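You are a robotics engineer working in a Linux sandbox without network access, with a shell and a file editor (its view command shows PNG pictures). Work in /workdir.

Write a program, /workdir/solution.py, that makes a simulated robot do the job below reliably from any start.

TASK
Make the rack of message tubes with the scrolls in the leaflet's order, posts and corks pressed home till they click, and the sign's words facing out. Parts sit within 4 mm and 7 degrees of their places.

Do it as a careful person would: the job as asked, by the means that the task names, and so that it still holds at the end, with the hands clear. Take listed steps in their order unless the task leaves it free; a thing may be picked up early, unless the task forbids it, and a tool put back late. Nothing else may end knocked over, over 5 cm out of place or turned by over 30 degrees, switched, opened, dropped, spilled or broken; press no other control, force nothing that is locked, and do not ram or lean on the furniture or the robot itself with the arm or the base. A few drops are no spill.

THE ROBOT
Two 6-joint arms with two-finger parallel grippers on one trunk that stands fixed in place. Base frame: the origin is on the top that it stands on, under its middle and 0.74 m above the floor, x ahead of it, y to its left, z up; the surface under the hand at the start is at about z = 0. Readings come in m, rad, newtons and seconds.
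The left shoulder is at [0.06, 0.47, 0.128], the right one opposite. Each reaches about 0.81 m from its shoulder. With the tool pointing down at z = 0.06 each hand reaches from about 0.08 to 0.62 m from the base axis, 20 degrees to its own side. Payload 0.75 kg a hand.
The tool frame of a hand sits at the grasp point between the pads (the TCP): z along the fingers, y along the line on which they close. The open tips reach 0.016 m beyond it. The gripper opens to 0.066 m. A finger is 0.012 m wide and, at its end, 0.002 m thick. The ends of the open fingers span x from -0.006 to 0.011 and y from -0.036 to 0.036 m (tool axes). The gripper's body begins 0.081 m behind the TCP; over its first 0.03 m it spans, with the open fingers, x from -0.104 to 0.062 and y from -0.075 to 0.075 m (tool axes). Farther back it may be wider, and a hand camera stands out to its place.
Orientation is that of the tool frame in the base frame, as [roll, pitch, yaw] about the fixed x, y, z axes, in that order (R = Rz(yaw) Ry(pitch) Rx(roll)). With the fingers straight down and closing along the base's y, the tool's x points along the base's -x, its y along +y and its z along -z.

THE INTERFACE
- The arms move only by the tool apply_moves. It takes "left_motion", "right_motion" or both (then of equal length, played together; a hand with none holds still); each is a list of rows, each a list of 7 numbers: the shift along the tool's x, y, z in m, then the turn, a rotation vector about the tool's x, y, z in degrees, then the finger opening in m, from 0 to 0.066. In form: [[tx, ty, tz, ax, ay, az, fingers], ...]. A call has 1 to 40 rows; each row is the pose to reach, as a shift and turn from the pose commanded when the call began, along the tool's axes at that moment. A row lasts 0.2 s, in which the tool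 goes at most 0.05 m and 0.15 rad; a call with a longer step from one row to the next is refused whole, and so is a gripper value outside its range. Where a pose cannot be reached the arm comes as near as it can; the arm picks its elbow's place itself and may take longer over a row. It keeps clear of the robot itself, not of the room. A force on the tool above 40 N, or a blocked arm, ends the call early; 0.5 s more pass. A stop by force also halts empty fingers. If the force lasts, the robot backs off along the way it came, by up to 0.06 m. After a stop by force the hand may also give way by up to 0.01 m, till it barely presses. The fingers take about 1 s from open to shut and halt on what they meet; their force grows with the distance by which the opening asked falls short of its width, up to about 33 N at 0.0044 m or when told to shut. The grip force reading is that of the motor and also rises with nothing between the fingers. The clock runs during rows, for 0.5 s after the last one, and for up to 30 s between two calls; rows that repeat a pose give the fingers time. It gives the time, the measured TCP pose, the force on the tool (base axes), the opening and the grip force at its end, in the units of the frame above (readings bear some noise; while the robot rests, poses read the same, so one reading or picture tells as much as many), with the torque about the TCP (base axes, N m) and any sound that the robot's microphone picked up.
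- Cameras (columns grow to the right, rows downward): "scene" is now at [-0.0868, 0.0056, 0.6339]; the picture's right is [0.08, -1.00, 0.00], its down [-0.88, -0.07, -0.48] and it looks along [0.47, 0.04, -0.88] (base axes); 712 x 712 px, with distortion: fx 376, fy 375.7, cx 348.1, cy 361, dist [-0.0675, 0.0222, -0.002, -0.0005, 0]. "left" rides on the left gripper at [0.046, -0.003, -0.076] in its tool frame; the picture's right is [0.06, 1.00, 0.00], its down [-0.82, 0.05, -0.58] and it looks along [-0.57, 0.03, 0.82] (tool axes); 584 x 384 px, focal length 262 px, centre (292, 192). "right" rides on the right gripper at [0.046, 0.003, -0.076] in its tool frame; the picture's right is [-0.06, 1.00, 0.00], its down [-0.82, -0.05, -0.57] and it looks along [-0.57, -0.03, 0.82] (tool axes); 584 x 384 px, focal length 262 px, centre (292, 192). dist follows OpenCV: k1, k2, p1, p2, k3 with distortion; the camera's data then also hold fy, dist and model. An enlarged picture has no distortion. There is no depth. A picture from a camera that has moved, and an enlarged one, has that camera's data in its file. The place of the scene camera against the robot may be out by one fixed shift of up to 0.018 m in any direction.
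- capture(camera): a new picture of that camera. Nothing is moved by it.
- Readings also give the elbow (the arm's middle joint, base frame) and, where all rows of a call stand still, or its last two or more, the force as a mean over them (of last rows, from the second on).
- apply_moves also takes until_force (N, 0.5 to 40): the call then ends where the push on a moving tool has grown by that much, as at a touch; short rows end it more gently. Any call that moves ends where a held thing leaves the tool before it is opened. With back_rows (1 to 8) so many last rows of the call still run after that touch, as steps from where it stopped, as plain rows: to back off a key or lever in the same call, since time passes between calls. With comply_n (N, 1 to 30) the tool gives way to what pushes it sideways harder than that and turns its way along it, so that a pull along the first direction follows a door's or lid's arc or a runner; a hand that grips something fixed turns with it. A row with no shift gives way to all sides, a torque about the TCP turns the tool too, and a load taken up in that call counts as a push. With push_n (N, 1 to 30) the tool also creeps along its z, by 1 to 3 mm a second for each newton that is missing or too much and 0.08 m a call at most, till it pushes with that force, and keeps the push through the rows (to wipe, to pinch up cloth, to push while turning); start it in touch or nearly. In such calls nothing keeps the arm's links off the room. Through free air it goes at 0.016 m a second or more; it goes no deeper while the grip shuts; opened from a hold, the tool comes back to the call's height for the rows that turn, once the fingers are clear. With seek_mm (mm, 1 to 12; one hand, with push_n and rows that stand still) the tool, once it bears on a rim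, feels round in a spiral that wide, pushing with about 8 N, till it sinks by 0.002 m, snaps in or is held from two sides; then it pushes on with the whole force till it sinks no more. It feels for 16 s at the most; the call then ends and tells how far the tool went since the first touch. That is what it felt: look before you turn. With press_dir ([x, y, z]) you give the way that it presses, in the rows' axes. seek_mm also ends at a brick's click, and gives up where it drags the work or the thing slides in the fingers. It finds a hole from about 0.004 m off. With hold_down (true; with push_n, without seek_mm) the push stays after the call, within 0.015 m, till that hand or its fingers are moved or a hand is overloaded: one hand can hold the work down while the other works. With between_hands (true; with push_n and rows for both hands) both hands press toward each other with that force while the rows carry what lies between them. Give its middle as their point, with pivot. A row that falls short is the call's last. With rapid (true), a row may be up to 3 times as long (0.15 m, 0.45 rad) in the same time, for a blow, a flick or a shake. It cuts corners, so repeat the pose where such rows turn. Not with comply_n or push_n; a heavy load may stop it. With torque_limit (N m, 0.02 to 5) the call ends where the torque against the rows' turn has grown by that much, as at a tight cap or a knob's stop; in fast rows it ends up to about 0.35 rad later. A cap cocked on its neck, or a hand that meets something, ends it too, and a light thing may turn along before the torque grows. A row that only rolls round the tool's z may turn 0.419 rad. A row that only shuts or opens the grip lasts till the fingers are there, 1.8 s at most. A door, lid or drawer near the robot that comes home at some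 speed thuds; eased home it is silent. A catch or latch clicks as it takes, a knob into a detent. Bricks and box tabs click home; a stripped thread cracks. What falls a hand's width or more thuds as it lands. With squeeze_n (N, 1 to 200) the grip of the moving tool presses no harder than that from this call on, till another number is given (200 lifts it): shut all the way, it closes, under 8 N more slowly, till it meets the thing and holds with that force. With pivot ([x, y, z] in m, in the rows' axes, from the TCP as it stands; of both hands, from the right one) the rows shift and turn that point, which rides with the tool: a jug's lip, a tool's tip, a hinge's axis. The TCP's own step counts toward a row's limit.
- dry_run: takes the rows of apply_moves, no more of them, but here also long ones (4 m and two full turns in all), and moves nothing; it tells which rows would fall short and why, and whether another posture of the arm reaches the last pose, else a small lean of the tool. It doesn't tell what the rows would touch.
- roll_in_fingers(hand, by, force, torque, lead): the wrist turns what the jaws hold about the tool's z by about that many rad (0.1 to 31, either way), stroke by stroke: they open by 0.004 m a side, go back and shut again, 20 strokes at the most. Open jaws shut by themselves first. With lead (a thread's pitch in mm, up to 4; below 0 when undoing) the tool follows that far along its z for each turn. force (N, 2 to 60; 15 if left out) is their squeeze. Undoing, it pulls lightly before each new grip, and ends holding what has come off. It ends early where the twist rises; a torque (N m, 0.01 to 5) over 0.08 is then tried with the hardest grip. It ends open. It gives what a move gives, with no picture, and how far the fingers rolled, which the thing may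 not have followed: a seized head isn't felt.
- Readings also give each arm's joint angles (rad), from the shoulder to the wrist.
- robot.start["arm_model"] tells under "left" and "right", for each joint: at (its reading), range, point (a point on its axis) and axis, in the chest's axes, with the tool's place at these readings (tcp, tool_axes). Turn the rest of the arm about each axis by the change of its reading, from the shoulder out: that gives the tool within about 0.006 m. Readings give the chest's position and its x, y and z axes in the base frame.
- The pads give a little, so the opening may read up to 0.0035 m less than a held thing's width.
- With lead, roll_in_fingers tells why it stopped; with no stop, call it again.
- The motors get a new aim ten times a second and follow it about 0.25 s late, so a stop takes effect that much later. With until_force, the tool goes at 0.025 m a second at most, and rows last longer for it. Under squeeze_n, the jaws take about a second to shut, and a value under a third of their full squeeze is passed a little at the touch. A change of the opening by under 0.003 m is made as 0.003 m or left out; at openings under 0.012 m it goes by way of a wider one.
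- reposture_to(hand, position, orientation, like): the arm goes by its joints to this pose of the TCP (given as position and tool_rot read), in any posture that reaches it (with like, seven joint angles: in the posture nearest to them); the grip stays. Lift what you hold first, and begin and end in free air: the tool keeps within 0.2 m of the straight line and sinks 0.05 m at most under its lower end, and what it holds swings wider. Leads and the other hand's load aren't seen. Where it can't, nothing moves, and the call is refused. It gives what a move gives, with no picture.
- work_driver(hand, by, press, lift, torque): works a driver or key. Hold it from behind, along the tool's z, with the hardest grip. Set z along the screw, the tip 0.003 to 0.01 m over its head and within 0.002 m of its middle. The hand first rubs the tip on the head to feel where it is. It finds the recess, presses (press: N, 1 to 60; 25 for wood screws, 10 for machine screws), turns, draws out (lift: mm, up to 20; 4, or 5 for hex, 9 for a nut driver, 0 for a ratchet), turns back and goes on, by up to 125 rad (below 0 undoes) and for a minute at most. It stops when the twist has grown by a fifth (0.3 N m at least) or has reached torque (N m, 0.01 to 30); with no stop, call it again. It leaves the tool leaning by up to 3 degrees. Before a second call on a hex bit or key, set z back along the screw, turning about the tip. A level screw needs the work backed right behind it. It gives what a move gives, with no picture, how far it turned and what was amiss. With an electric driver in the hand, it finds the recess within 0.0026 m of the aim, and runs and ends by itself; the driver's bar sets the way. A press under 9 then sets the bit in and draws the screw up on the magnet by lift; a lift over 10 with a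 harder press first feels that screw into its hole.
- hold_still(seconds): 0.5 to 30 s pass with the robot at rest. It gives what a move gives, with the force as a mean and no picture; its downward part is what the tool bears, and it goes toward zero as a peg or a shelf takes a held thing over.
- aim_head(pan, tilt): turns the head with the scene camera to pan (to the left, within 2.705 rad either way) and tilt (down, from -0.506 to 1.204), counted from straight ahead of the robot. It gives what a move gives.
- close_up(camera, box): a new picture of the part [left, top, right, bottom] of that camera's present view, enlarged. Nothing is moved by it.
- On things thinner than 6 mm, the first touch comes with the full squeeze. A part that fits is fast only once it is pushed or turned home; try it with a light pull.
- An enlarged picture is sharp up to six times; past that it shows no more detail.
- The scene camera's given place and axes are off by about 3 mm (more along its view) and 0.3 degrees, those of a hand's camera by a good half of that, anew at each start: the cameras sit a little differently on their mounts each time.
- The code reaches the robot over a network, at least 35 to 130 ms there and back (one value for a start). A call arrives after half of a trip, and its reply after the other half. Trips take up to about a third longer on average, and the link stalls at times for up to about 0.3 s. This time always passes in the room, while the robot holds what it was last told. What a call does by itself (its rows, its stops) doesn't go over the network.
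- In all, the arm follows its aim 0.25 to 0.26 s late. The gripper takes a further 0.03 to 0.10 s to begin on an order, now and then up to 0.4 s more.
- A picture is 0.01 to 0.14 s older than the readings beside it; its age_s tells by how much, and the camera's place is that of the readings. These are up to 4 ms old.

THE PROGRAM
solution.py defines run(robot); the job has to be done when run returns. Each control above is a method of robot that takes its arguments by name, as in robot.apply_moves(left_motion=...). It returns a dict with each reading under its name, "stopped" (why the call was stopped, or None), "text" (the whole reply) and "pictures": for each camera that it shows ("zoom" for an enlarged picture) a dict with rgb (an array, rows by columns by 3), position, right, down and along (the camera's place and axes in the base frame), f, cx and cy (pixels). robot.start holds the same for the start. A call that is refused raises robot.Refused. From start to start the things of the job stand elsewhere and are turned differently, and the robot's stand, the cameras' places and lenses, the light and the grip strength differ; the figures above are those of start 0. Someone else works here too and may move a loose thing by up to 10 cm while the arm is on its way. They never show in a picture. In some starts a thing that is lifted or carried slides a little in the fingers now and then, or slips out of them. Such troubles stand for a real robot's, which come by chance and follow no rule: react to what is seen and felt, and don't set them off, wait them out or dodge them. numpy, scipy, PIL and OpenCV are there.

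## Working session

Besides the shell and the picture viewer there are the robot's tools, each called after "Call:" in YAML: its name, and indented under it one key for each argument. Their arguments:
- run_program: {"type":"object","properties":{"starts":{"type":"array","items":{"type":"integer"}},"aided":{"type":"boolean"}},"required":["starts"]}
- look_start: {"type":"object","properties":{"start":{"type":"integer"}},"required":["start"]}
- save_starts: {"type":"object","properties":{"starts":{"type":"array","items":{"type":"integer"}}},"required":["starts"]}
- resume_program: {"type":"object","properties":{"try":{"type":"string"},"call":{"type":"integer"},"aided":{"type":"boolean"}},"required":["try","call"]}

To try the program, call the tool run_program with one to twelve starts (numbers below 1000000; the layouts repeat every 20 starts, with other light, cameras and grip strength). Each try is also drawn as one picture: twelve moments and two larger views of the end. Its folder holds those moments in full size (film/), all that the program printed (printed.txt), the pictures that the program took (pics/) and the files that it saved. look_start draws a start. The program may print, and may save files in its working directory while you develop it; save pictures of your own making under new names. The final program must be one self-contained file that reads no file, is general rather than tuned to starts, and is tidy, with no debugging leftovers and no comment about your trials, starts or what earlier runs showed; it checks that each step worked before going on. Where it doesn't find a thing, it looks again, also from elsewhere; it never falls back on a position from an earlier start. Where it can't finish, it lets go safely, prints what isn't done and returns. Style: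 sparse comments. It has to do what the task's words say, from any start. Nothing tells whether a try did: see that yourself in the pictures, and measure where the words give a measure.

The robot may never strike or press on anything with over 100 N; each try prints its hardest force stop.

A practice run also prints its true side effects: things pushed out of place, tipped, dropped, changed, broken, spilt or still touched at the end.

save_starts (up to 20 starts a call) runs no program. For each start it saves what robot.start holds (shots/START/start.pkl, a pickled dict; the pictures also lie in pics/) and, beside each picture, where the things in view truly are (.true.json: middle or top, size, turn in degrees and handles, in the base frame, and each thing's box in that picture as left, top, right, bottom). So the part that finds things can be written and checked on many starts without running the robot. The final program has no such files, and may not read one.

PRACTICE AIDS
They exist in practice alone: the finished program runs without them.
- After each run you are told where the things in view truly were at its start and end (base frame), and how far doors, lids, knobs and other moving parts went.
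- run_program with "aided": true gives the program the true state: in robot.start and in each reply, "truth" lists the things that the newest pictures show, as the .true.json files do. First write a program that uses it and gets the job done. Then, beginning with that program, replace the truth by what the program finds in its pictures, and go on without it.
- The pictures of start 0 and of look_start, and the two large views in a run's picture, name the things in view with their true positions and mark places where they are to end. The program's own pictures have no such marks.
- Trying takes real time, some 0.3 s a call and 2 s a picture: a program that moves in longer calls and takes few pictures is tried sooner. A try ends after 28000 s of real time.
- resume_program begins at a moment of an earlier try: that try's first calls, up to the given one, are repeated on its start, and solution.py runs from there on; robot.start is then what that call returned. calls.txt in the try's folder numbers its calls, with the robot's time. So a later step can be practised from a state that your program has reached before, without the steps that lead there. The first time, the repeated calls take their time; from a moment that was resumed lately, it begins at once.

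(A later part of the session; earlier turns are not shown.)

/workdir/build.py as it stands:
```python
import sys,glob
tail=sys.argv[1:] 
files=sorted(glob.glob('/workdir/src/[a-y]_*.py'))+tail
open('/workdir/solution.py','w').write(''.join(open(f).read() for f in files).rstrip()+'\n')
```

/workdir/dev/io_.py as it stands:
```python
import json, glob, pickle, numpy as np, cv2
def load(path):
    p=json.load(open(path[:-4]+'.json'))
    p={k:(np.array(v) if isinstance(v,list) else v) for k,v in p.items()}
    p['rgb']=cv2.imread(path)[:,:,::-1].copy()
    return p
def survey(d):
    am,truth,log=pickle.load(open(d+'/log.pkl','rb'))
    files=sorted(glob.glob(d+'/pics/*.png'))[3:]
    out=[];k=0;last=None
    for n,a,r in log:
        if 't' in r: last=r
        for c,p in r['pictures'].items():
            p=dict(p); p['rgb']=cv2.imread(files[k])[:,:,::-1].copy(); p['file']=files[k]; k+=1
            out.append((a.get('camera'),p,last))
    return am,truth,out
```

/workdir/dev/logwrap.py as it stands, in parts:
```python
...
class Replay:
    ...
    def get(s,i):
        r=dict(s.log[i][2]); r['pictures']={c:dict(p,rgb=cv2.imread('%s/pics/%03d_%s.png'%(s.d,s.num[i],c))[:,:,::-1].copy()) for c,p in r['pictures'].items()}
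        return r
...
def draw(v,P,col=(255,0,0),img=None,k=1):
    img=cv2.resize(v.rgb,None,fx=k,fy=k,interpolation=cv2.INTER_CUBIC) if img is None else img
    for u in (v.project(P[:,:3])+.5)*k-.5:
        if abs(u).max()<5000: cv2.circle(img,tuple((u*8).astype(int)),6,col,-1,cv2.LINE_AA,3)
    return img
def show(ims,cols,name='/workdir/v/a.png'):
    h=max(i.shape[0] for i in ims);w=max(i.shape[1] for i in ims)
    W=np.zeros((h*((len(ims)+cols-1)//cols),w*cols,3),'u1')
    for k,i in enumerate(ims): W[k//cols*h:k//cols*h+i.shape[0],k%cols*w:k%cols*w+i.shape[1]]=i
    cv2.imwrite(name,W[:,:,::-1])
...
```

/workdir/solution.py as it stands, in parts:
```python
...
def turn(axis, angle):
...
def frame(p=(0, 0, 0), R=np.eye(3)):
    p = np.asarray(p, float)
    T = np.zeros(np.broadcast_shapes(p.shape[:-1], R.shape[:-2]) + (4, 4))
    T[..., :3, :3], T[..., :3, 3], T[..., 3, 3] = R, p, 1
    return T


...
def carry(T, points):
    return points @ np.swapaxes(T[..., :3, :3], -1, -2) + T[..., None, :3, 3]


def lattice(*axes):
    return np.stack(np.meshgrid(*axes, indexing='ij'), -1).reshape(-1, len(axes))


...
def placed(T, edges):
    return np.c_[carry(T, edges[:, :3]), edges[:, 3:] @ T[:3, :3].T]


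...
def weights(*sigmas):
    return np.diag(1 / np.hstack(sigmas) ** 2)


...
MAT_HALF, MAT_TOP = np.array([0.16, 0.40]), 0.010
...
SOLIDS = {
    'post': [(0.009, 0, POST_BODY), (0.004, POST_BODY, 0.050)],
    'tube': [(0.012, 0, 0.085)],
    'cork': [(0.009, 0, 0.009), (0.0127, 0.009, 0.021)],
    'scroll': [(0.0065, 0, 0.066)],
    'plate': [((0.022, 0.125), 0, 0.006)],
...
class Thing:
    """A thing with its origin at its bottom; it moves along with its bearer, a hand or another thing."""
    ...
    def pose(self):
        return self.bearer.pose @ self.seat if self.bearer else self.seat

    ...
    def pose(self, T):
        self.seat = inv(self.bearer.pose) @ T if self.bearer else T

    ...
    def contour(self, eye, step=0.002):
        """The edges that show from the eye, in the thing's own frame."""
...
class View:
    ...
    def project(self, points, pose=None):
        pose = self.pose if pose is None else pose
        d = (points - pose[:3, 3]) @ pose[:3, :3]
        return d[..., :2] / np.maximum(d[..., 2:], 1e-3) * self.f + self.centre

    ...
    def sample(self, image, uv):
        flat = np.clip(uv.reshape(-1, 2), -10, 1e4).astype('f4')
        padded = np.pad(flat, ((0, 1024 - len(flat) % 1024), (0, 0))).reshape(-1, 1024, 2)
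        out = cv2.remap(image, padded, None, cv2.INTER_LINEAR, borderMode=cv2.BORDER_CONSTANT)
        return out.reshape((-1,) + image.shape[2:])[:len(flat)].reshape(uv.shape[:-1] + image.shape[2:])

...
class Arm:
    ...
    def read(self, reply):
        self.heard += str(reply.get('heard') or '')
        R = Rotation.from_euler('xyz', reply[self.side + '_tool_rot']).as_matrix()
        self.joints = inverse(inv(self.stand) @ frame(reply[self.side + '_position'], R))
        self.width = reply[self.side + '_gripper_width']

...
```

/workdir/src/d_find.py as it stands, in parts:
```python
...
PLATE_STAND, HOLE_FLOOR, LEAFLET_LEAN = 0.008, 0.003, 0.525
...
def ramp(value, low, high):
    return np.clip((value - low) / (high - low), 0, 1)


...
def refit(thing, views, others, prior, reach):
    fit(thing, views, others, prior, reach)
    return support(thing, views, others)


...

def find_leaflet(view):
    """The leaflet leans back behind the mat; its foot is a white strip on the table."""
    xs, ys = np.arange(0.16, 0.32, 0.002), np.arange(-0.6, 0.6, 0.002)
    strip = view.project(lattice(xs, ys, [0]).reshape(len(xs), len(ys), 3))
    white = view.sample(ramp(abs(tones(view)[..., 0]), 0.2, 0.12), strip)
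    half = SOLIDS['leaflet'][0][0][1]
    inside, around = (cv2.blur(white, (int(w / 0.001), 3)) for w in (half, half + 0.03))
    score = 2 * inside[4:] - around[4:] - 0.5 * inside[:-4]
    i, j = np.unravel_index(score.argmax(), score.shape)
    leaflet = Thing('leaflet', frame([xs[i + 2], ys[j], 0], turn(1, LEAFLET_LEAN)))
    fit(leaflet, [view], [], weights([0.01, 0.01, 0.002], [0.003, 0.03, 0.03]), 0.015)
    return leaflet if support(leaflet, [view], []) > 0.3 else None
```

```bash
cd /workdir; cat src/g_site.py src/h_hands.py
```

```text
# ---------------------------------------------------------------- the workplace

MAT_AREA = (-MAT_HALF, MAT_HALF)
WORK_AREA = (np.array([-0.27, -0.52]), np.array([0.28, 0.54]))
# Upright columns (x, y, radius, top) that hold the trunk and the arms' feet.
ROBOT_COLUMNS = [(0.03, 0, 0.03, 0.7), (0.03, 0, 0.055, 0.03), (0.06, 0.47, 0.125, 0.03), (0.06, -0.47, 0.125, 0.03),
                 (0.06, 0.47, 0.08, 0.2), (0.06, -0.47, 0.08, 0.2)]
TUBE_SEAT = BASE_HEIGHT - POCKET_DEPTH
SEAT_HEIGHT = {'post': BASE_HEIGHT, 'plate': BASE_HEIGHT + POST_BODY, 'tube': TUBE_SEAT, 'scroll': TUBE_SEAT + 0.003,
               'cork': TUBE_SEAT + 0.076, 'sign': BASE_HEIGHT - SLOT_DEPTH}
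# Places of the left hand over the mat (x, y, azimuth, tilt) from which its camera surveys it.
TOUR = [(-0.10, 0.22, 0, 0), (0.06, 0.25, 0, 0.1), (-0.03, 0.08, -1.5, 0.45), (0.0, 0.28, 1.4, 0), (-0.02, 0.2, 2.0, -0.2)]


class Site:
    """What is known of the table, and the looking that keeps it so."""

    def __init__(self, robot):
        self.robot, self.things, self.stands = robot, [], []
        self.arms = [Arm(robot, side) for side in ('left', 'right')]
        for arm in self.arms:
            arm.reset()
        robot.aim_head(pan=0.0, tilt=0.9)
        self.raw = robot.capture(camera='scene')['pictures']['scene']
        self.find_mat()
        for kind in ('base', 'plate', 'tube block', 'scroll block', 'sign'):
            self.things += find([self.scene], kind, 1, MAT_AREA, self.things)
        self.base = self.one('base')
        sign = Thing('sign', self.one('sign').pose).footprints()[0]
        self.stands = [(*self.one('plate').footprints()[0][:-1], MAT_TOP + PLATE_STAND),
                       (*sign[:2], 0, 0.012, 0.027, 0, MAT_TOP + 0.010)]

    def all(self, kind):
        return [t for t in self.things if t.kind == kind]

    def one(self, kind):
        if not self.all(kind):
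            raise Trouble('the %s is not to be seen' % kind)
        return self.all(kind)[0]

    def loose(self, kind, hue=None):
        return [t for t in self.all(kind) if t.bearer is not self.base and hue in (None, t.hue)]

    def mounted(self, kind, y):
        return next((t for t in self.all(kind) if t.bearer is self.base and abs(t.seat[1, 3] - y) < 0.015), None)

    def place(self, kind, y=0.0):
        """Where such a part ends."""
        return self.base.pose @ frame([SLOT_X if kind == 'sign' else ROW_X, y, SEAT_HEIGHT[kind]])

    def space(self, *without, ahead=False):
        """The room as it is without some things, or as it will be with the rack built."""
        fixed = [(*(self.origin @ [x, y, 0, 1])[:2], 0, 0, 0, r, top) for x, y, r, top in ROBOT_COLUMNS]
        things = [t for t in self.things if t not in without]
        if ahead:
            things += [Thing('plate', self.place('plate'))] + [Thing('cork', self.place('cork', y)) for y in POCKETS]
        return Space(things, fixed + self.stands)

    def zoom(self, points, eye, least=0.0):
        """An enlarged picture of the scene camera that takes in the points."""
        d = carry(inv(eye), points)
        uv = d[:, :2] / d[:, 2:]
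        middle, half = (uv.min(0) + uv.max(0)) / 2, max(np.ptp(uv, axis=0).max() / 2, least)
        k1, k2 = self.raw.get('dist', [0, 0])[:2]
        r2 = middle @ middle
        centre = middle * (1 + k1 * r2 + k2 * r2 ** 2) * self.raw['f'] + [self.raw['cx'], self.raw['cy']]
        size = self.raw['rgb'].shape[0]
        half = np.clip(half * self.raw['f'], size / 12, size / 2 - 1)
        centre = np.clip(centre, half, size - half)
        box = np.r_[centre - half, centre + half].round().astype(int).tolist()
        return self.robot.close_up(camera='scene', box=box)['pictures']['zoom']

    def watch(self, *things):
        """A close view of the things by the scene camera."""
        points = np.vstack([carry(t.pose, t.corners()) for t in things])
        view = View(self.zoom(points.mean(0) + 1.12 * (points - points.mean(0)), self.eye), self.eye)
        for arm in self.arms:
            arm.mask(view, body=True)
        return view

    def panorama(self):
        (x0, y0), (x1, y1) = WORK_AREA
        strips = [lattice([x0, x1], [y], [0, 0.04]) for y in np.linspace(y0, y1, 7)[1::2]]
        pictures = [self.zoom(np.vstack([s, s + [0, 0.06, 0], s - [0, 0.06, 0]]), self.eye) for s in strips]
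        self.scene = View(stitch(pictures, np.median([p['f'] for p in pictures])), self.eye)
        return self.scene

    def find_mat(self):
        stated = stated_pose(self.raw)
        picture = self.zoom(lattice([0.12, 0.72], [-0.45, 0.45], [0, 0.1]), stated)
        view = View(picture, stated)
        cells = lattice(np.arange(0, 0.8, 0.003), np.arange(-0.7, 0.7, 0.003), [MAT_TOP])
        teal = view.sample(view.teal * (view.green > 0.12), view.project(cells)).reshape(len(np.unique(cells[:, 0])), -1) > 0.5
        count, labels, stats, _ = cv2.connectedComponentsWithStats(cv2.morphologyEx(teal.astype('u1'), cv2.MORPH_OPEN, np.ones((3, 3))))
        if count < 2:
            raise Trouble('the mat is not to be seen')
        centre, _, angle = cv2.minAreaRect(cells[labels.ravel() == 1 + stats[1:, 4].argmax(), :2].astype('f4'))
        view.pose = inv(frame([*centre, 0], turn(2, ((angle + 45) % 90 - 45) * DEG))) @ stated
        view.locate(inv(weights([0.02] * 3, [0.02] * 3)), [], (16, 8, 4, 2))
        self.eye = view.pose
        if self.panorama().locate(inv(weights([0.01] * 3, [0.01] * 3)), [], (10, 4)) is None:
            raise Trouble("the mat's grid can't be made out")
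        self.eye = view.pose = self.scene.pose
        origin = self.eye @ inv(stated)
        yaw = turn(2, np.arctan2(origin[1, 0], origin[0, 0]))
        self.origin = frame((self.eye[:3, 3] - yaw @ stated[:3, 3]) * [1, 1, 0], yaw)
        for arm in self.arms:
            arm.origin = self.origin
        leaflet = find_leaflet(view)
        if leaflet is None:
            raise Trouble('the leaflet is not to be seen')
        self.things.append(leaflet)

    def travel(self, arm, joints):
        for other in self.arms:
            if other is not arm:
                self.park(other)
        arm.sweep(self.space(arm.held).route(arm, joints))

    def park(self, arm):
        if arm.aim is not arm.rest:
            arm.sweep(self.space(arm.held).route(arm, arm.rest))
            arm.aim = arm.rest

    def tour(self, arm, stops=TOUR):
        views = []
        for x, y, azimuth, tilt in stops:
            joints = arm.joints_for(frame([x, y * arm.sign, 0.21], pointing(azimuth * arm.sign, tilt)))
            if reachable(joints):
                self.travel(arm, joints)
                arm.play([arm.aim])
                views.append(arm.look(self.things))
        return [view for view in views if view.located]

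    def find_scrolls(self):
        block = self.one('scroll block')
        for x, y, _ in HOLES['scroll block']:
            scroll = Thing('scroll', block.pose @ frame([x, y, HOLE_FLOOR]))
            upper = carry(scroll.pose, lattice([0], [-0.002, 0, 0.002], np.linspace(0.042, 0.058, 8)))
            scroll.hue = tuple(np.median(self.scene.sample(tones(self.scene), self.scene.project(upper)), 0))
            scroll.rest_on(block, scroll.pose)
            self.things.append(scroll)
        self.hues = [t.hue for t in self.all('scroll')]

    def survey(self):
        """Finds the loose parts anew."""
        views = [self.scene] + [view for arm in self.arms for view in self.tour(arm)]
        self.things = [t for t in self.things if t.bearer or t.kind not in ROUND]
        for kind, count in (('tube', 5), ('post', 2), ('cork', 5)):
            if count > len(self.all(kind)):
                self.things += find(views, kind, count - len(self.all(kind)), WORK_AREA, self.things)
        for hue in self.hues:
            if not any(t.hue == hue for t in self.all('scroll')):
                self.things += find(views, 'scroll', 1, WORK_AREA, self.things, hue)


# ---------------------------------------------------------------- handling

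SQUEEZE = {'post': 200, 'tube': 22, 'cork': 200, 'scroll': 10, 'plate': 200, 'sign': 22}


def lowest(thing, pose=None):
    return carry(thing.pose if pose is None else pose, thing.corners())[:, 2].min()


def rise(site, arm):
    """Lifts the hand straight up till it clears the parts."""
    hover = site.space(arm.held).hover(arm.pose, lowest(arm.held) if arm.held else 1.0)
    steps = lifted(arm.pose, np.linspace(0.01, hover[2, 3] - arm.pose[2, 3], 12))
    within = arm.joints_for(steps)[:, 2] > 0.4
    arm.line(steps[max(within.sum() - 1, 0)])


def come_over(site, arm, tool):
    low = lowest(arm.held, tool @ arm.held.seat) if arm.held else 1.0
    joints = arm.joints_for(site.space(arm.held).hover(tool, low))
    site.travel(arm, joints + lead(joints, -0.5 * SHOULDER))


def tool_for(site, arm, thing, pose, hold, care=1.0):
    cost, tools = site.space(thing).rate([arm], thing, pose, hold[None], care)
    if not np.isfinite(cost).all():
        raise Setback('no room for the %s hand with the %s' % (arm.side, thing.kind))
    return tools[0, 0]


def alike(kind, pose, near):
    """Of the poses that look like this one, the one turned most like the near one."""
    R = near[:3, :3].T @ pose[:3, :3]
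    spin = np.arctan2(R[0, 1] - R[1, 0], R[0, 0] + R[1, 1])
    return pose @ frame(R=turn(2, spin if kind in ROUND else np.pi * round(spin / np.pi)))


def see_hold(arm, views):
    """Measures how the thing sits in the fingers; it may have slid."""
    thing = arm.held
    views = [views[0].unmasked()] + views[1:]
    pads = arm.pose @ frame([PAD_X, 0, GRIP_POINT[thing.kind][1]])
    firm = refit(thing, views, [], prior_about(thing, pads, [0.001, 0.0015, 0.001], [0.01, 0.015, 0.01]), 0.004)
    seat = thing.seat
    slid = refit(thing, views, [], prior_about(thing, pads, [0.005, 0.001, 0.005], [0.015, 0.15, 0.015]), 0.012)
    if slid < firm + 0.06:
        thing.seat = seat


def see_thing(site, arm, thing):
    view = arm.look(site.things)
    if thing.bearer:
        prior = prior_about(thing, thing.pose, [0.002, 0.002, 0.001], [0.06, 0.06, 0.01])
    else:
        prior = rest_prior(thing)
    if refit(thing, [view], site.things, prior, 0.007) < 0.35:
        raise Setback('the %s is not where it was' % thing.kind)


def pick(site, arm, thing, hold):
    about = np.array([PAD_X, 0, GRIP_POINT[thing.kind][1]])
    tool = tool_for(site, arm, thing, thing.pose, hold)
    top = carry(thing.pose, thing.corners())[:, 2].max()
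    arm.opening = OPENING[thing.kind]
    come_over(site, arm, tool)
    arm.line(lifted(tool, top + 0.035 - tool[2, 3]))
    see_thing(site, arm, thing)
    tool = tool_for(site, arm, thing, thing.pose, hold)
    arm.line(lifted(tool, top + 0.024 - tool[2, 3]))
    arm.line(lifted(tool, 0.002), 0.008)
    if arm.sink(tool, about) > 0.003:
        raise Setback('the fingers met something above the %s' % thing.kind)
    arm.grip(0, squeeze_n=SQUEEZE[thing.kind])
    if not -0.0045 < arm.width - 2 * thing.radius < 0.002:
        raise Setback('the fingers missed the %s' % thing.kind)
    arm.held = thing
    thing.rest_on(arm, tool @ hold)
    grip = thing.seat @ frame([0, 0, GRIP_POINT[thing.kind][0]])
    pitch = Rotation.from_matrix(grip[:3, :3] @ hold[:3, :3].T).as_rotvec()[1]
    thing.seat = frame(grip[:3, 3] * [1, 0, 1], turn(1, pitch) @ hold[:3, :3]) @ frame([0, 0, -GRIP_POINT[thing.kind][0]])
    rise(site, arm)


def bring(site, arm, pose, gap, care=1.0, also=()):
    """Carries the held thing to the gap above the pose; gives two views of it there."""
    thing = arm.held
    tool = tool_for(site, arm, thing, pose, thing.seat, care)
    if norm(arm.error(tool, thing.seat[:3, 3]) * [1, 1, 0, 0.05, 0.05, 0.05]) > 0.012:
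        if lowest(thing) < site.space(thing).clear - 0.01:
            rise(site, arm)
        come_over(site, arm, tool)
    elif lowest(thing) < lowest(thing, pose) + gap - 0.008:
        arm.line(lifted(arm.pose, lowest(thing, pose) + gap - lowest(thing)))
    arm.line(lifted(tool, gap))
    views = [arm.look(site.things), site.watch(thing, *also)]
    see_hold(arm, views)
    return views


def holding(arm, pose):
    """The tool pose, near the present one, that has the held thing at the pose."""
    return alike(arm.held.kind, pose, arm.held.pose) @ inv(arm.held.seat)


def let_go(site, arm, bearer, pose):
    thing, arm.held = arm.held, None
    thing.rest_on(bearer, pose)
    arm.play([arm.joints + lead(arm.joints, 0.3 * SHOULDER)])
    arm.grip(OPENING[thing.kind])
    rise(site, arm)


def put_down(site, arm, pose):
    thing = arm.held
    bring(site, arm, pose, 0.022)
    tool, about = holding(arm, pose), thing.seat[:3, 3]
    arm.line(lifted(tool, 0.003), 0.008)
    arm.sink(lifted(tool, -0.004), about, 2.0)
    let_go(site, arm, None, frame([*(thing.at()[:2] - pose[:2, 3]), 0]) @ pose)


def fetch(site, kind, hue, goal, care, regrip=False):
    """Gets such a part into a hand that can take it to the goal, putting it down on the way where needed."""
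    things = [arm.held for arm in site.arms if arm.held] or site.loose(kind, hue)
    for _ in range(6):
        if not things:
            raise Setback('no %s is to be seen' % kind)
        _, thing, arm, hold, pose = plan(site, things, goal, care, regrip and things[0].bearer in site.arms)
        if thing is None:
            raise Setback('no %s can be gripped' % kind)
        if not arm.held:
            pick(site, arm, thing, hold)
        if pose is goal:
            return arm
        put_down(site, arm, pose)
        things = [thing]
    raise Setback("the %s couldn't be gripped as it is needed" % kind)


def shelve(site, thing):
    """Stands the thing at a free spot; tells whether there was a way."""
    for _ in range(4):
        _, found, arm, hold, pose = plan(site, [thing], None)
        if found is None:
            return False
        if not arm.held:
            pick(site, arm, thing, hold)
        put_down(site, arm, pose)
        if thing.standing:
            return True
    return False
```

```bash
cd /workdir; cat src/i_job.py dev/devtail.py dev/logwrap.py dev/pics.py
```

```text
# ---------------------------------------------------------------- the steps

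def see_rack(site, views):
    site.base.pose = levelled(site.base.pose, MAT_TOP)
    if refit(site.base, views, site.things, weights([0.003, 0.003, 0.0004], [0.002, 0.002, 0.015]), 0.005) < 0.3:
        raise Setback('the base is not where it was')


def see_tube(site, views, y):
    """The pose of the mouth of the tube in that pocket; tubes lean a little."""
    tube = site.mounted('tube', y)
    tube.pose = site.place('tube', y)
    pivot = tube.pose @ frame([0, 0, 0.027])
    refit(tube, views, site.things, prior_about(tube, pivot, [0.0008, 0.0008, 0.0006], [0.025, 0.025, 0.01]), 0.004)
    return tube.pose @ frame([0, 0, tube.length])


def offer(site, arm, pose, gap):
    """Holds the part over its place, and measures both it and the rack."""
    views = bring(site, arm, pose, gap, CARE[arm.held.kind], [site.base])
    see_rack(site, views)
    return views


def enter(arm, mouth, depth, spread, tries=6, run_up=1.0):
    """Pecks about the pose at which the held thing meets its opening, till it goes in by that depth."""
    foot = arm.held.seat
    mouth = alike(arm.held.kind, mouth, arm.held.pose)
    bias = np.zeros(6)
    for k in range(tries):
        shift = spread * np.sqrt(k / tries) * np.r_[np.cos(2.4 * k), np.sin(2.4 * k), 0, 0, 0, 0]
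        arm.peck(lifted(nudged(mouth, shift - bias), -0.003) @ inv(foot), run_up)
        short = arm.sink(lifted(mouth, -depth) @ inv(foot), foot[:3, 3], 3.0)
        if short < 0.0015:
            return True
        if short > depth + 0.005:
            raise Setback('something is in the way of the %s' % arm.held.kind)
        bias += (offset(arm.held.pose, mouth) - shift) * [1, 1, 0, 0, 0, 1] / (k + 2)
    return False


def press(arm, about, track, forces):
    """Pushes down ever harder till the part clicks."""
    for force in forces:
        try:
            arm.bear(force, about, track)
        except Setback:
            if arm.lost:
                raise
        if 'snap' in arm.heard:
            return True
    return False


def tamp(site, thing, forces):
    """Presses on the part's top with shut fingers; tells whether it clicked."""
    pokes = pokes_for(thing.kind)
    cost, tools = site.space(thing).rate(site.arms, thing, thing.pose, pokes, 8)
    if not np.isfinite(cost).any():
        raise Setback('no room to press the %s' % thing.kind)
    a, h = np.unravel_index(cost.argmin(), cost.shape)
    arm, tool, tip = site.arms[a], tools[a, h], carry(pokes[h], thing.length * UP[None])[0]
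    arm.opening = OPENING[thing.kind]
    come_over(site, arm, tool)
    arm.line(lifted(tool, 0.02))
    before = thing.at(z=thing.length)
    see_thing(site, arm, thing)
    tool = frame(thing.at(z=thing.length) - before) @ tool
    arm.grip(0.001)
    arm.peck(lifted(tool, 0.001))
    arm.sink(lifted(tool, -0.010), tip, 2.0)
    arm.heard = ''
    clicked = abs(arm.error(tool, tip)[2]) < 0.008 and press(arm, tip, arm.pose, forces)
    arm.play([arm.joints + lead(arm.joints, 0)])
    rise(site, arm)
    return clicked


def snap_in(site, arm, y, mouth, spread):
    """Sets a post or cork on its opening and presses it home; false where it didn't find the opening."""
    thing = arm.held
    arm.heard = ''
    if not enter(arm, mouth, 0.006, spread):
        return False
    clicked = press(arm, thing.seat[:3, 3], holding(arm, mouth), (4, 9, 14, 17) if thing.kind == 'post' else (4, 7))
    let_go(site, arm, site.base, site.place(thing.kind, y) if clicked else mouth @ frame([0, 0, -0.007]))
    thing.home = clicked
    return True


def mount_post(site, arm, y):
    post = arm.held
    for spread in SPREADS:
        offer(site, arm, site.place('post', y), 0.028)
        if snap_in(site, arm, y, lifted(site.place('post', y), 0.010), spread):
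            return site.base.riders.append(post)
    raise Setback("the post didn't go over its stud")


def mount_plate(site, arm, y):
    plate = arm.held
    for spread in SPREADS:
        offer(site, arm, site.place('plate'), 0.022)
        if enter(arm, lifted(site.place('plate'), 0.010), 0.009, spread, 10):
            site.base.riders.append(plate)
            return let_go(site, arm, site.base, site.place('plate'))
    raise Setback("the plate didn't go over the pins")


def mount_tube(site, arm, y):
    through = SEAT_HEIGHT['plate'] + 0.006 - TUBE_SEAT
    for spread in SPREADS:
        offer(site, arm, site.place('tube', y), through + 0.016)
        seat = site.place('tube', y)
        if enter(arm, lifted(seat, through), 0.006, 2 * spread):
            arm.line(holding(arm, lifted(seat, POCKET_DEPTH + 0.008)), 0.008)
            if enter(arm, lifted(seat, POCKET_DEPTH), POCKET_DEPTH - 0.001, 0.002, run_up=0):
                arm.sink(lifted(arm.pose, -0.006), np.zeros(3), 2.0)
                return let_go(site, arm, site.base, seat)
    raise Setback("the tube didn't go into its pocket")


def mount_scroll(site, arm, y):
    for spread in SPREADS:
        mouth = see_tube(site, offer(site, arm, approach(site, 'scroll', y), SCROLL_DEPTH + 0.025), y)
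        if enter(arm, mouth, 0.006, 3 * spread):
            deep = holding(arm, mouth @ frame([0, 0, -SCROLL_DEPTH]))
            arm.line(deep, 0.008)
            if abs(arm.error(deep, np.zeros(3))[2]) < 0.006:
                return let_go(site, arm, site.base, site.place('scroll', y))
    raise Setback("the scroll didn't go into its tube")


def mount_cork(site, arm, y):
    for spread in SPREADS:
        mouth = see_tube(site, offer(site, arm, site.place('cork', y), 0.035), y)
        if snap_in(site, arm, y, mouth, 1.5 * spread):
            return
    raise Setback("the cork didn't go into its tube")


def mount_sign(site, arm, y):
    """The hand fits beside the plate only if it leans, so the sign goes in aslant and is then righted."""
    sign = arm.held
    for spread in SPREADS:
        offer(site, arm, approach(site, 'sign', y), 0.018)
        if enter(arm, approach(site, 'sign', y), 0.004, spread, run_up=0.5):
            arm.line(holding(arm, lifted(site.place('sign'), 0.001) @ frame(R=turn(1, -0.5 * SIGN_LEAN))), 0.002)
            arm.sink(lifted(arm.pose, -0.006), sign.seat[:3, 3], 3.0)
            return let_go(site, arm, site.base, site.place('sign'))
    raise Setback("the sign didn't go into its slot")


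SPREADS = (0.0005, 0.001, 0.0015, 0.001)
SCROLL_DEPTH, SIGN_LEAN = 0.042, 9 * DEG
CARE = {'post': 5, 'plate': 3, 'tube': 2, 'scroll': 1, 'cork': 5, 'sign': 3}
MOUNT = {'post': mount_post, 'plate': mount_plate, 'tube': mount_tube, 'scroll': mount_scroll, 'cork': mount_cork,
         'sign': mount_sign}


def approach(site, kind, y):
    """The last pose in which such a part is held."""
    if kind == 'scroll':
        return lifted(site.place('tube', y), 0.085 - SCROLL_DEPTH)
    if kind == 'sign':
        return lifted(site.place('sign'), SLOT_DEPTH) @ frame(R=turn(1, -SIGN_LEAN))
    return site.place(kind, y)


def recover(site):
    for arm in site.arms:
        if arm.lost:
            arm.held.rest_on(None, arm.held.pose)
            arm.held = None
        if arm.aim is not arm.rest:
            if not arm.held:
                arm.grip(min(WIDE_OPEN, max(arm.opening, arm.width + 0.008)))
            rise(site, arm)
            site.park(arm)
            arm.reset()
    site.panorama()
    site.survey()


def persist(site, action, *arguments):
    """Tries the action till it works, looking at everything anew after each setback."""
    for attempt in range(3):
        try:
            if attempt:
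                recover(site)
            return action(site, *arguments)
        except Setback as why:
            print('setback:', why)
    raise Trouble('too many setbacks')


def install(site, kind, y, hue=None):
    if not site.mounted(kind, y):
        MOUNT[kind](site, fetch(site, kind, hue, approach(site, kind, y), CARE[kind]), y)
    part = site.mounted(kind, y)
    if kind in ('post', 'cork') and not part.home:
        if not tamp(site, part, (8, 13, 16, 19, 22, 26)):
            raise Setback("the %s didn't click home" % kind)
        part.pose = site.place(kind, y)
    part.home = True


def clear_behind(site):
    """Brings forward the parts that the finished rack would put out of reach."""
    for thing in site.loose('tube') + site.loose('cork'):
        others = site.loose('tube') + site.loose('cork')
        if site.space(*others, ahead=True).rate(site.arms, thing, thing.pose, holds_for(thing.kind))[0].min() > 3:
            shelve(site, thing)


def steps(site):
    order = [site.hues[k] for k in (1, 4, 0, 3, 2)]
    yield from ((install, 'post', y) for y in STUDS)
    yield clear_behind,
    yield install, 'plate', 0.0
    yield from ((install, 'tube', y) for y in POCKETS[::-1])
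    yield from ((install, 'scroll', y, hue) for y, hue in zip(POCKETS, order))
    yield from ((install, 'cork', y) for y in POCKETS)
    yield install, 'sign', 0.0


def run(robot):
    try:
        site = Site(robot)
        site.find_scrolls()
        site.survey()
        for step in steps(site):
            persist(site, *step)
        for arm in site.arms:
            site.park(arm)
    except Trouble as why:
        print('not done:', why)


import sys,os,time,pickle,traceback,functools; sys.path.insert(0,'/workdir/dev')
import logwrap
np.set_printoptions(precision=1,suppress=True,linewidth=200)
IMG={}; ROBOT=None; LOG=[]; SITE=None
def calls(): return len(ROBOT.log)-1 if isinstance(ROBOT,logwrap.Rec) else ROBOT.i
def note(*a):
    t='[%d] '%calls()+' '.join('%.3g'%x if isinstance(x,(float,np.floating)) else str(x) for x in a)
    if isinstance(ROBOT,logwrap.Rec): open('notes.txt','a').write(t+'\n')
    else: LOG.append(t)
def picture(view,things,col=(255,0,0)):
    img=IMG.get(id(view.rgb),(0,None))[1]
    for t in things: img=logwrap.draw(view,placed(t.pose,visible_edges(view,t,SITE.things if SITE and t.bearer not in SITE.arms else [])[0]),col,img=img)
    if len(IMG)>6: IMG.pop(next(iter(IMG)))
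    IMG[id(view.rgb)]=view.rgb,img; d='' if isinstance(ROBOT,logwrap.Rec) else '/workdir/v/'
    cv2.imwrite(d+'o%04d%s.jpg'%(calls(),'s'*(view.rgb.shape[1]!=584)),(view.rgb if img is None else img)[:,:,::-1],[1,92])
def wrap(robot):
    global ROBOT
    ROBOT=robot if isinstance(robot,logwrap.Replay) else logwrap.Rec(robot); return ROBOT
def hook(owner,name):
    def deco(f):
        old=owner[name] if isinstance(owner,dict) else getattr(owner,name)
        new=lambda *a,**k: f(old,*a,**k)
        if isinstance(owner,dict): owner[name]=new
        else: setattr(owner,name,new)
    return deco
G=globals()
@hook(G,'refit')
def _(old,thing,views,others,prior,reach):
    c=frame([0,0,thing.length/2]); b=thing.pose@c; r=old(thing,views,others,prior,reach)
    note('  fit',thing.kind,'r%d'%(reach*1e3),offset(thing.pose@c,b)*1e3,r,'' if getattr(views[0],'located',1) else 'unlocated')
    for v in views:
        if reach<.01: picture(v,[thing],(255,255,0) if thing.bearer in SITE.arms else (255,0,0))
    return r
@hook(Arm,'peck')
def _(old,s,goal,*a):
    old(s,goal,*a); note('  peck',-s.error(goal,s.held.seat[:3,3] if s.held else np.zeros(3))*1e3,'push %.1f'%s.push,s.heard)
@hook(Arm,'sink')
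def _(old,s,goal,about,*a):
    n=calls(); r=old(s,goal,about,*a); note('  sink',calls()-n,-s.error(goal,about)*1e3,'push %.1f'%s.push,s.heard); return r
@hook(Arm,'bear')
def _(old,s,f,about,*a):
    b=s.pose; old(s,f,about,*a); note('   bear',f,-s.error(a[0],about)*1e3,'F',ROBOT.log[-1][2][s.side+'_ft_force'] if isinstance(ROBOT,logwrap.Rec) else '',s.heard)
@hook(Arm,'grip')
def _(old,s,*a,**k):
    old(s,*a,**k); note('  grip',a[0]*1e3,s.width*1e3)
def tilt(T): return round(np.arccos(-T[2,2])/DEG)
@hook(G,'plan')
def _(old,site,things,goal,*a,**k):
    t=time.process_time(); r=old(site,things,goal,*a,**k)
    if r[1]: note('PLAN',r[1].kind,'cost',r[0],r[2].side,'from',r[1].middle*1e3,'up %.1f'%r[1].pose[2,2],'pitch',round(np.arctan2(-r[3][0,2],-r[3][2,2])/DEG),'goal' if r[4] is goal else (r[4][:3,3]*1e3,round(r[4][2,2])),'cpu %.1f'%(time.process_time()-t))
    else: note('PLAN none',things[0].kind)
    return r
@hook(Site,'survey')
def _(old,s,*a):
    global SITE; SITE=s
    r=old(s,*a); note('SURVEY',' '.join('%s%s:%.2f'%(t.kind[0],(t.middle*1e3).round().astype(int),t.score) for t in s.things if t.kind in ROUND and not t.bearer and hasattr(t,'score'))); picture(s.scene,s.things); return r
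@hook(G,'recover')
def _(old,s):
    note('RECOVER'); return old(s)
@hook(Setback,'__init__')
def _(old,s,*a):
    old(s,*a); note('SETBACK',*a)
def dump(site,k):
    keep=site.robot,site.scene; site.robot=site.scene=None
    for a in site.arms: a.robot=None
    try: open('state%02d_%d.pkl'%(k,calls()),'wb').write(logwrap.dumps(site,G))
    finally:
        site.robot,site.scene=keep
        for a in site.arms: a.robot=keep[0]
STEP=[0]
@hook(G,'persist')
def _(old,site,action,*a):
    if isinstance(ROBOT,logwrap.Rec): dump(site,STEP[0]); ROBOT.save()
    note('STEP',STEP[0],*a[:2]); STEP[0]+=1
    return old(site,action,*a)
@hook(G,'run')
def _(old,robot):
    global SITE
    robot=wrap(robot)
    try:
        if os.path.exists('/workdir/dev/resume.txt') and robot.start['t']>1:
            f=[l for l in open('/workdir/dev/resume.txt').read().split() if abs(pickle.load(open(os.path.dirname(l)+'/log.pkl','rb'))[int(l[:-4].split('_')[-1])][2]['t']-robot.start['t'])<.2][0]
            site=SITE=logwrap.loads(open(f,'rb').read(),G); site.robot=robot; STEP[0]=int(os.path.basename(f)[5:7])
            for a in site.arms: a.robot=robot
            for step in list(steps(site))[STEP[0]:]: persist(site,*step)
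            for a in site.arms: site.park(a)
        else: old(robot)
    except Trouble as e: print('not done',e)
    finally: robot.save()
import pickle,glob,cv2,numpy as np
class Rec:
    def __init__(s,robot):
        s.r=robot; s.start=robot.start; s.Refused=robot.Refused; s.log=[('start',{},s.strip(robot.start))]; s.truth=robot.start.get('truth')
    def strip(s,r):
        return {a:(b if a!='pictures' else {c:{x:y for x,y in p.items() if x!='rgb'} for c,p in b.items()}) for a,b in r.items() if a!='truth' or r['pictures']}
    def __getattr__(s,n):
        def f(**k):
            r=getattr(s.r,n)(**k); s.log.append((n,k,s.strip(r))); s.truth=r.get('truth'); return r
        return f
    def save(s): pickle.dump(s.log,open('log.pkl','wb'))
class Done(Exception): pass
class Replay:
    class Refused(Exception): pass
    def __init__(s,d,stop=None):
        s.d=d; s.log=pickle.load(open(d+'/log.pkl','rb')); s.i=0; s.stop=stop; s.num=dict(zip([i for i,l in enumerate(s.log) if l[2]['pictures']],sorted({int(f.split('/')[-1].split('_')[0]) for f in glob.glob(d+'/pics/*.png')}))); s.start=s.get(0); s.truth=s.start.get('truth')
    def get(s,i):
        r=dict(s.log[i][2]); r['pictures']={c:dict(p,rgb=cv2.imread('%s/pics/%03d_%s.png'%(s.d,s.num[i],c))[:,:,::-1].copy()) for c,p in r['pictures'].items()}
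        return r
    def __getattr__(s,n):
        def f(**k):
            s.i+=1
            if s.i>=len(s.log) or s.i==s.stop or s.log[s.i][0]!=n: raise Done((s.i,n))
            r=s.get(s.i); s.truth=r.get('truth',s.truth); return r
        return f
    def save(s): pass
def draw(v,P,col=(255,0,0),img=None,k=1):
    img=cv2.resize(v.rgb,None,fx=k,fy=k,interpolation=cv2.INTER_CUBIC) if img is None else img
    for u in (v.project(P[:,:3])+.5)*k-.5:
        if abs(u).max()<5000: cv2.circle(img,tuple((u*8).astype(int)),6,col,-1,cv2.LINE_AA,3)
    return img
def show(ims,cols,name='/workdir/v/a.png'):
    h=max(i.shape[0] for i in ims);w=max(i.shape[1] for i in ims)
    W=np.zeros((h*((len(ims)+cols-1)//cols),w*cols,3),'u1')
    for k,i in enumerate(ims): W[k//cols*h:k//cols*h+i.shape[0],k%cols*w:k%cols*w+i.shape[1]]=i
    cv2.imwrite(name,W[:,:,::-1])
import io
def dumps(obj,G):
    class P(pickle.Pickler):
        def persistent_id(s,o):
            if isinstance(o,type) and G.get(o.__name__) is o and o.__name__ in ('Site','Thing','Arm','View','Space'): return o.__name__
        def reducer_override(s,o):
            if type(o).__name__ in ('Site','Thing','Arm','View','Space'): return _new,(type(o),),o.__dict__
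            return NotImplemented
    f=io.BytesIO(); P(f).dump(obj); return f.getvalue()
def _new(c): return c.__new__(c)
def loads(b,G):
    class U(pickle.Unpickler):
        def persistent_load(s,n): return G[n]
    return U(io.BytesIO(b)).load()
import cv2,sys,glob
sys.path.insert(0,'/workdir/dev'); import logwrap
ims=[]
for a in sys.argv[1:]:
    d,ns=a.split(':'); d=glob.glob('/workdir/runs/%s_start%s'%tuple(d.split('/')))[0]; fs=sorted(glob.glob(d+'/o*.jpg'))
    for n in ns.split(','):
        f=fs[int(n)] if n[0]=='-' else d+'/o%04d%s.jpg'%(int(n.rstrip('s')),'s'*n.endswith('s'))
        ims.append(cv2.imread(f)[:,:,::-1])
logwrap.show(ims,3 if len(ims)>4 or len(ims)==3 else 2 if ims[0].shape[1]<700 else 1)
```

```bash
cd /workdir; ls runs; ls runs/015_start0/pics | head -20; ls runs/002*/pics | head -40; ls shots | head -30
```

```text
002_start1
003_start0
004_start0
005_start0
005_start1
005_start2
005_start3
005_start4
005_start5
005_start6
005_start7
005_start8
005_start9
006_start0
006_start5
007_start1
008_start0
008_start2
008_start3
009_start4
009_start5
010_start0
010_start1
010_start3
011_start3
012_start0
012_start1
013_start0
013_start1
014_start1
015_start0
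015_start1
015_start3
016_start1
017_start1
000_left.json
000_left.png
000_right.json
000_right.png
000_scene.json
000_scene.png
004_scene.json
004_scene.png
005_zoom.json
005_zoom.png
006_zoom.json
006_zoom.png
007_zoom.json
007_zoom.png
008_zoom.json
008_zoom.png
011_left.json
011_left.png
015_left.json
015_left.png
000_left.json
000_left.png
000_right.json
000_right.png
000_scene.json
000_scene.png
0
1
10
11
12
13
14
15
16
17
18
19
2
3
4
5
6
7
8
9
```

```bash
cd /workdir; ls runs/001*/pics | head -30; cat > dev/w1.py <<'E'
import sys,glob,cv2,numpy as np
sys.path.insert(0,'/workdir/dev'); import logwrap
ims=[cv2.resize(cv2.imread(f)[:,:,::-1],(560,560)) for f in ['runs/015_start0/pics/004_scene.png','runs/015_start0/pics/005_zoom.png','runs/015_start1/pics/005_zoom.png','runs/015_start3/pics/005_zoom.png']]
logwrap.show(ims,2)
E
python3 dev/w1.py; cat runs/015_start0/pics/005_zoom.json; cat runs/015_start0/pics/004_scene.json
```

```text
{"position": [-0.0733, 0.0001, 0.648], "right": [0.0005, -1.0, 0.0], "down": [-0.7829, -0.0004, -0.6222], "along": [0.6222, 0.0003, -0.7829], "f": 410.8, "cx": 355.3, "cy": 332.5, "age_s": 0.024}{"position": [-0.0733, 0.0001, 0.648], "right": [0.0005, -1.0, 0.0], "down": [-0.7829, -0.0004, -0.6221], "along": [0.6221, 0.0003, -0.7829], "f": 376.0, "cx": 348.1, "cy": 361.0, "fy": 375.7, "dist": [-0.0675, 0.0222, -0.002, -0.0005, 0], "model": "radial", "age_s": 0.031}ls: cannot access 'runs/001*/pics': No such file or directory
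```

View /workdir/v/a.png

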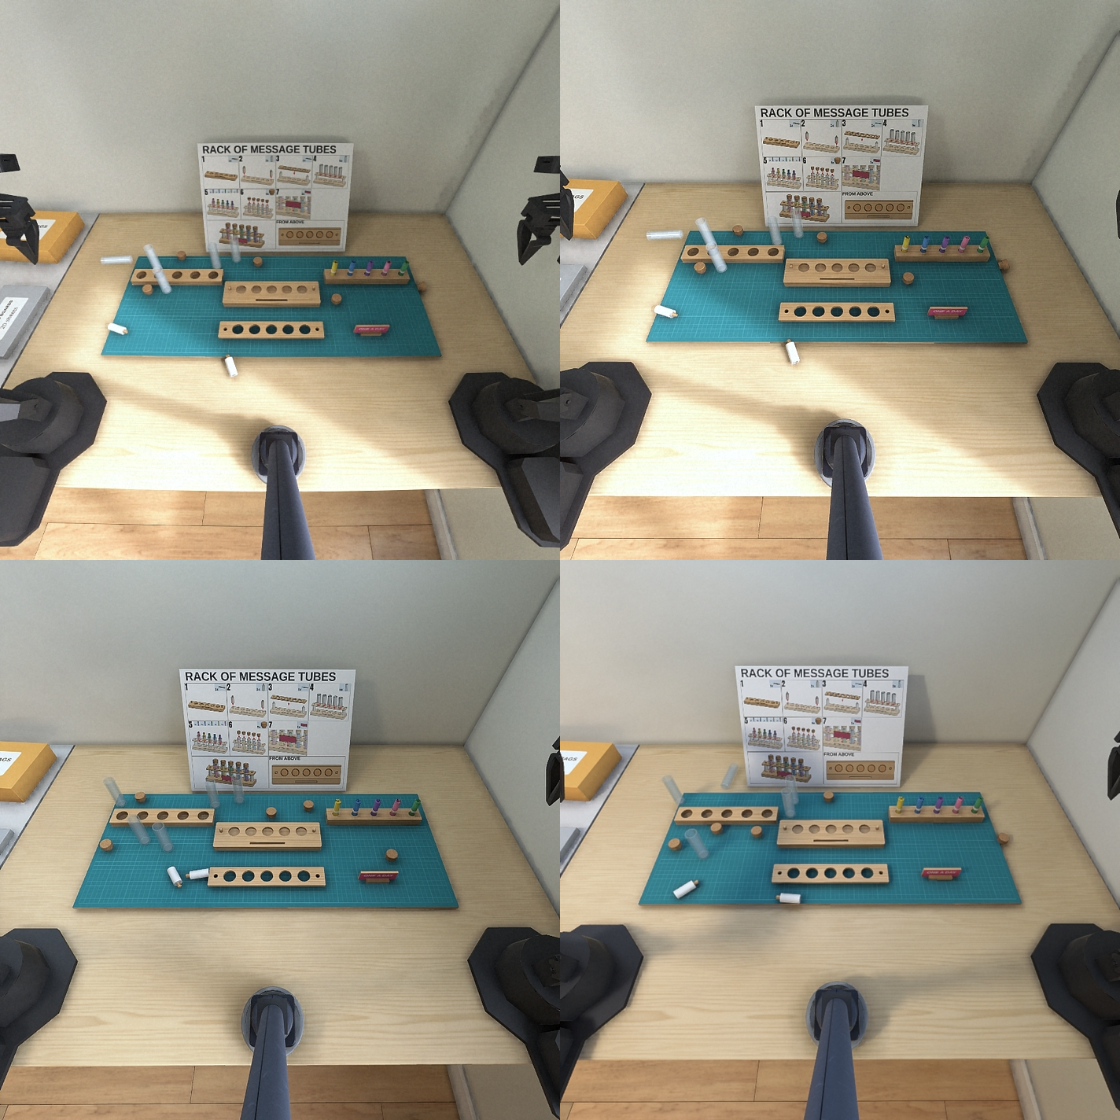

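```bash
cd /workdir; cat dev/u1.py; cat dev/u9.py; python3 - <<'E'
import pickle,glob
for d in sorted(glob.glob('runs/0*')):
    try: L=pickle.load(open(d+'/log.pkl','rb'))
    except Exception as e: print(d,'nolog'); continue
    print(d,len(L),[ (l[0],l[1].get('tilt')) for l in L[1:6]][2:5], [ (t['name'],t['centre'],t['yaw']) for l in L[:1] for t in (l[2].get('truth') or []) if 'leaf' in t['name']])
E
```

```text
import sys,time; sys.path[:0]=['dev','.']
from io_ import load
from logwrap import draw,show
from solution import *
import pickle
np.set_printoptions(precision=1,suppress=True,linewidth=200)
M=pickle.load(open('dev/mosaics.pkl','rb')); hp=pickle.load(open('dev/handposes.pkl','rb'))
ims=[]
for s in map(int,sys.argv[1:]):
    pic,T,truth=M[s]; v=View(stitch([pic],1100),T); t0=time.time(); vs=[v]
    for s_,c,r,C,Tc,n,inl,H,f in hp[s*20:s*20+6]+hp[s*20+10:s*20+14]:
        w=View(load(f),Tc)
        for side in(-1,1): cv2.fillConvexPoly(w.free,cv2.convexHull(w.project(carry(Tc@inv(C),finger_points(.068,side)[:52])).astype('i4')),0)
        w.free=cv2.erode(w.free,np.ones((7,7))); vs.append(w)
    fx=[find_leaflet(View(load(f'runs/005_start{s}/pics/005_zoom.png'),T))]; fx[0].score=0
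    for k in('base','plate','tube block','scroll block','sign'): fx+=find(vs[:1],k,1,([-.16,-.4],[.16,.4]),fx)
    t1=time.time(); th=[]
    for k,n in (('tube',5),('post',2),('cork',5)): th+=find(vs,k,n,([-.27,-.52],[.27,.54]),fx+th)
    print('start',s,'%.1f %.1f'%(t1-t0,time.time()-t1),len(fx),len(th),' '.join('%s%.2f'%(t.kind[0],t.score) for t in fx+th))
    img=None
    for t in fx+th: img=draw(v,placed(t.pose,t.contour(v.eye)),img=img)
    for u in truth:
        d=[(norm(np.array(u['centre'])-[.365,.015,0]-t.middle),t) for t in fx+th if t.kind in u['name']]
        if not d: continue
        dd,t=min(d,key=lambda a:a[0]); tilt=np.arccos(t.pose[2,2])/DEG; yaw=np.arctan2(*t.pose[1::-1,2])/DEG
        dy=(yaw-u['yaw']-90+180)%360-180 if u['tilt']>30 and u['tilt']<150 else 0
        if dd>.003 or abs(tilt-u['tilt'])>5: print('   ',u['name'],u['centre'],u['tilt'],'err %.1f tilt %d dyaw %d e%.2f c%.2f'%(dd*1e3,tilt,dy,t.edge,t.colour))
    ims.append(img[150:720,60:1560])
show(ims[:3],1)
import sys; sys.path.insert(0,'/workdir/dev')
exec(open('/workdir/solution.py').read())
for d in ('007_start1','008_start0','008_start2','008_start3'):
    r=wrap(logwrap.Replay('/workdir/runs/'+d,stop=60))
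    site=Site(r); site.find_scrolls(); site.survey()
    site.robot=site.scene=None
    for a in site.arms: a.robot=None
    site=logwrap.loads(logwrap.dumps(site,G),G)
    for st in steps(site):
        if len(st)==1:
            for t in site.loose('tube')+site.loose('cork'):
                c=site.space(*site.loose('tube'),*site.loose('cork'),ahead=True).rate(site.arms,t,t.pose,holds_for(t.kind))[0].min()
                if c>3:
                    c,_,_,_,p=plan(site,[t],None)
                    if p is not None: t.pose=p
            continue
        kind,y=st[1:3]; hue=st[3] if len(st)>3 else None
        c,t,*_=plan(site,site.loose(kind,hue),approach(site,kind,y),CARE[kind])
        (t or site.loose(kind,hue)[0]).rest_on(site.base,site.place(kind,y))
    print('\n'.join(l[5:] for l in LOG)); LOG.clear()
    if len(sys.argv)>1: break
runs/002_start1 nolog
runs/003_start0 nolog
runs/004_start0 47 [('reposture_to', None), ('apply_moves', None), ('close_up', None)] []Traceback (most recent call last):
  File "<stdin>", line 5, in <module>
AttributeError: 'tuple' object has no attribute 'get'
```

```bash
cd /workdir; python3 - <<'E'
import re
s=open('src/d_find.py').read()
i=s.index('def find_leaflet')
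s=s[:i]+'''def find_leaflet(view):
    """The leaflet leans back behind the mat, and is the only thing there that is full of print."""
    (_, half), _, height = SOLIDS['leaflet'][0]
    ys, zs = np.arange(-0.7, 0.7, 0.002), np.arange(0.4 * height, height, 0.002)
    sheet = carry(frame([MAT_HALF[0] + 0.03, 0, 0], turn(1, LEAFLET_LEAN)), lattice([0], ys, zs))
    grey = view.sample(view.grey, view.project(sheet)).reshape(len(ys), len(zs))
    ink = ramp(cv2.morphologyEx(grey, cv2.MORPH_BLACKHAT, np.ones((7, 7))), 0.1, 0.3).mean(1)
    y = ys[np.convolve(ramp(ink, 0.02, 0.08), np.hanning(int(half / 0.001) + 20) ** 0.2, 'same').argmax()]
    tries = [Thing('leaflet', frame([MAT_HALF[0] + dx, y + dy, 0], turn(1, LEAFLET_LEAN)))
             for dx, dy in lattice([0.03, 0.06], [-0.02, 0, 0.02])]
    scores = [refit(t, [view], [], weights([0.02, 0.02, 0.002], [0.003, 0.02, 0.03]), 0.02) for t in tries]
    return tries[np.argmax(scores)] if max(scores) > 0.3 else None


'''
open('src/d_find.py','w').write(s)
E
python3 build.py dev/devtail.py
cat > dev/w2.py <<'E'
import sys; sys.path.insert(0,'/workdir/dev')
exec(open('/workdir/solution.py').read())
from io_ import load
M=pickle.load(open('dev/mosaics.pkl','rb')); ims=[]
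for s in range(10):
    pic,T,truth=M[s]; v=View(load(f'runs/005_start{s}/pics/005_zoom.png'),T)
    ROBOT=type('R',(),{'i':0})
    t0=time.time(); L=find_leaflet(v)
    print(s,L.pose[:3,3]*1e3,Rotation.from_matrix(L.pose[:3,:3]).as_rotvec()*1e3,[float(l.split()[-1]) for l in LOG].__repr__(),time.time()-t0); LOG.clear()
    ims.append(logwrap.draw(v,placed(L.pose,L.contour(v.eye)))[90:330,200:520])
logwrap.show(ims,4)
E
python3 dev/w2.py
```

```text
0 [190.2 -11.5  -0.2] [ -1.9 532.   10.3] [0.902, 0.9, 0.489, 0.895, 0.56, 0.46] 0.1674492359161377
1 [181.7   0.2   0.1] [ -0.6 534.5  -0. ] [0.966, 0.966, 0.485, 0.483, 0.472, 0.424] 0.18121099472045898
2 [181.7   0.3   0.3] [ -1.1 534.4  -2.1] [0.969, 0.969, 0.471, 0.765, 0.768, 0.386] 0.1766812801361084
3 [192.3  24.2   0.2] [  1.9 533.3 -12.6] [0.962, 0.962, 0.488, 0.962, 0.962, 0.488] 0.1796567440032959
4 [188.4 -12.   -0.5] [  4.1 528.8 -19.2] [0.833, 0.836, 0.488, 0.818, 0.822, 0.505] 0.18501019477844238
5 [193.4  -9.3  -0.1] [  1.8 533.4  -8.7] [0.912, 0.911, 0.717, 0.913, 0.915, 0.496] 0.18322253227233887
6 [181.6   0.4   0. ] [ -0.8 534.6  -4.3] [0.915, 0.916, 0.476, 0.538, 0.463, 0.48] 0.17642617225646973
7 [181.1   0.2   0.2] [ -0.6 536.   -2.2] [0.949, 0.949, 0.472, 0.51, 0.511, 0.468] 0.1692507266998291
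8 [185.4 -66.    0.6] [  3.  535.8   1.5] [0.925, 0.925, 0.475, 0.898, 0.897, 0.45] 0.1912992000579834
9 [179.9   0.4   0.9] [ -0.4 541.4  -2.6] [0.936, 0.935, 0.486, 0.507, 0.516, 0.412] 0.15153002738952637
```

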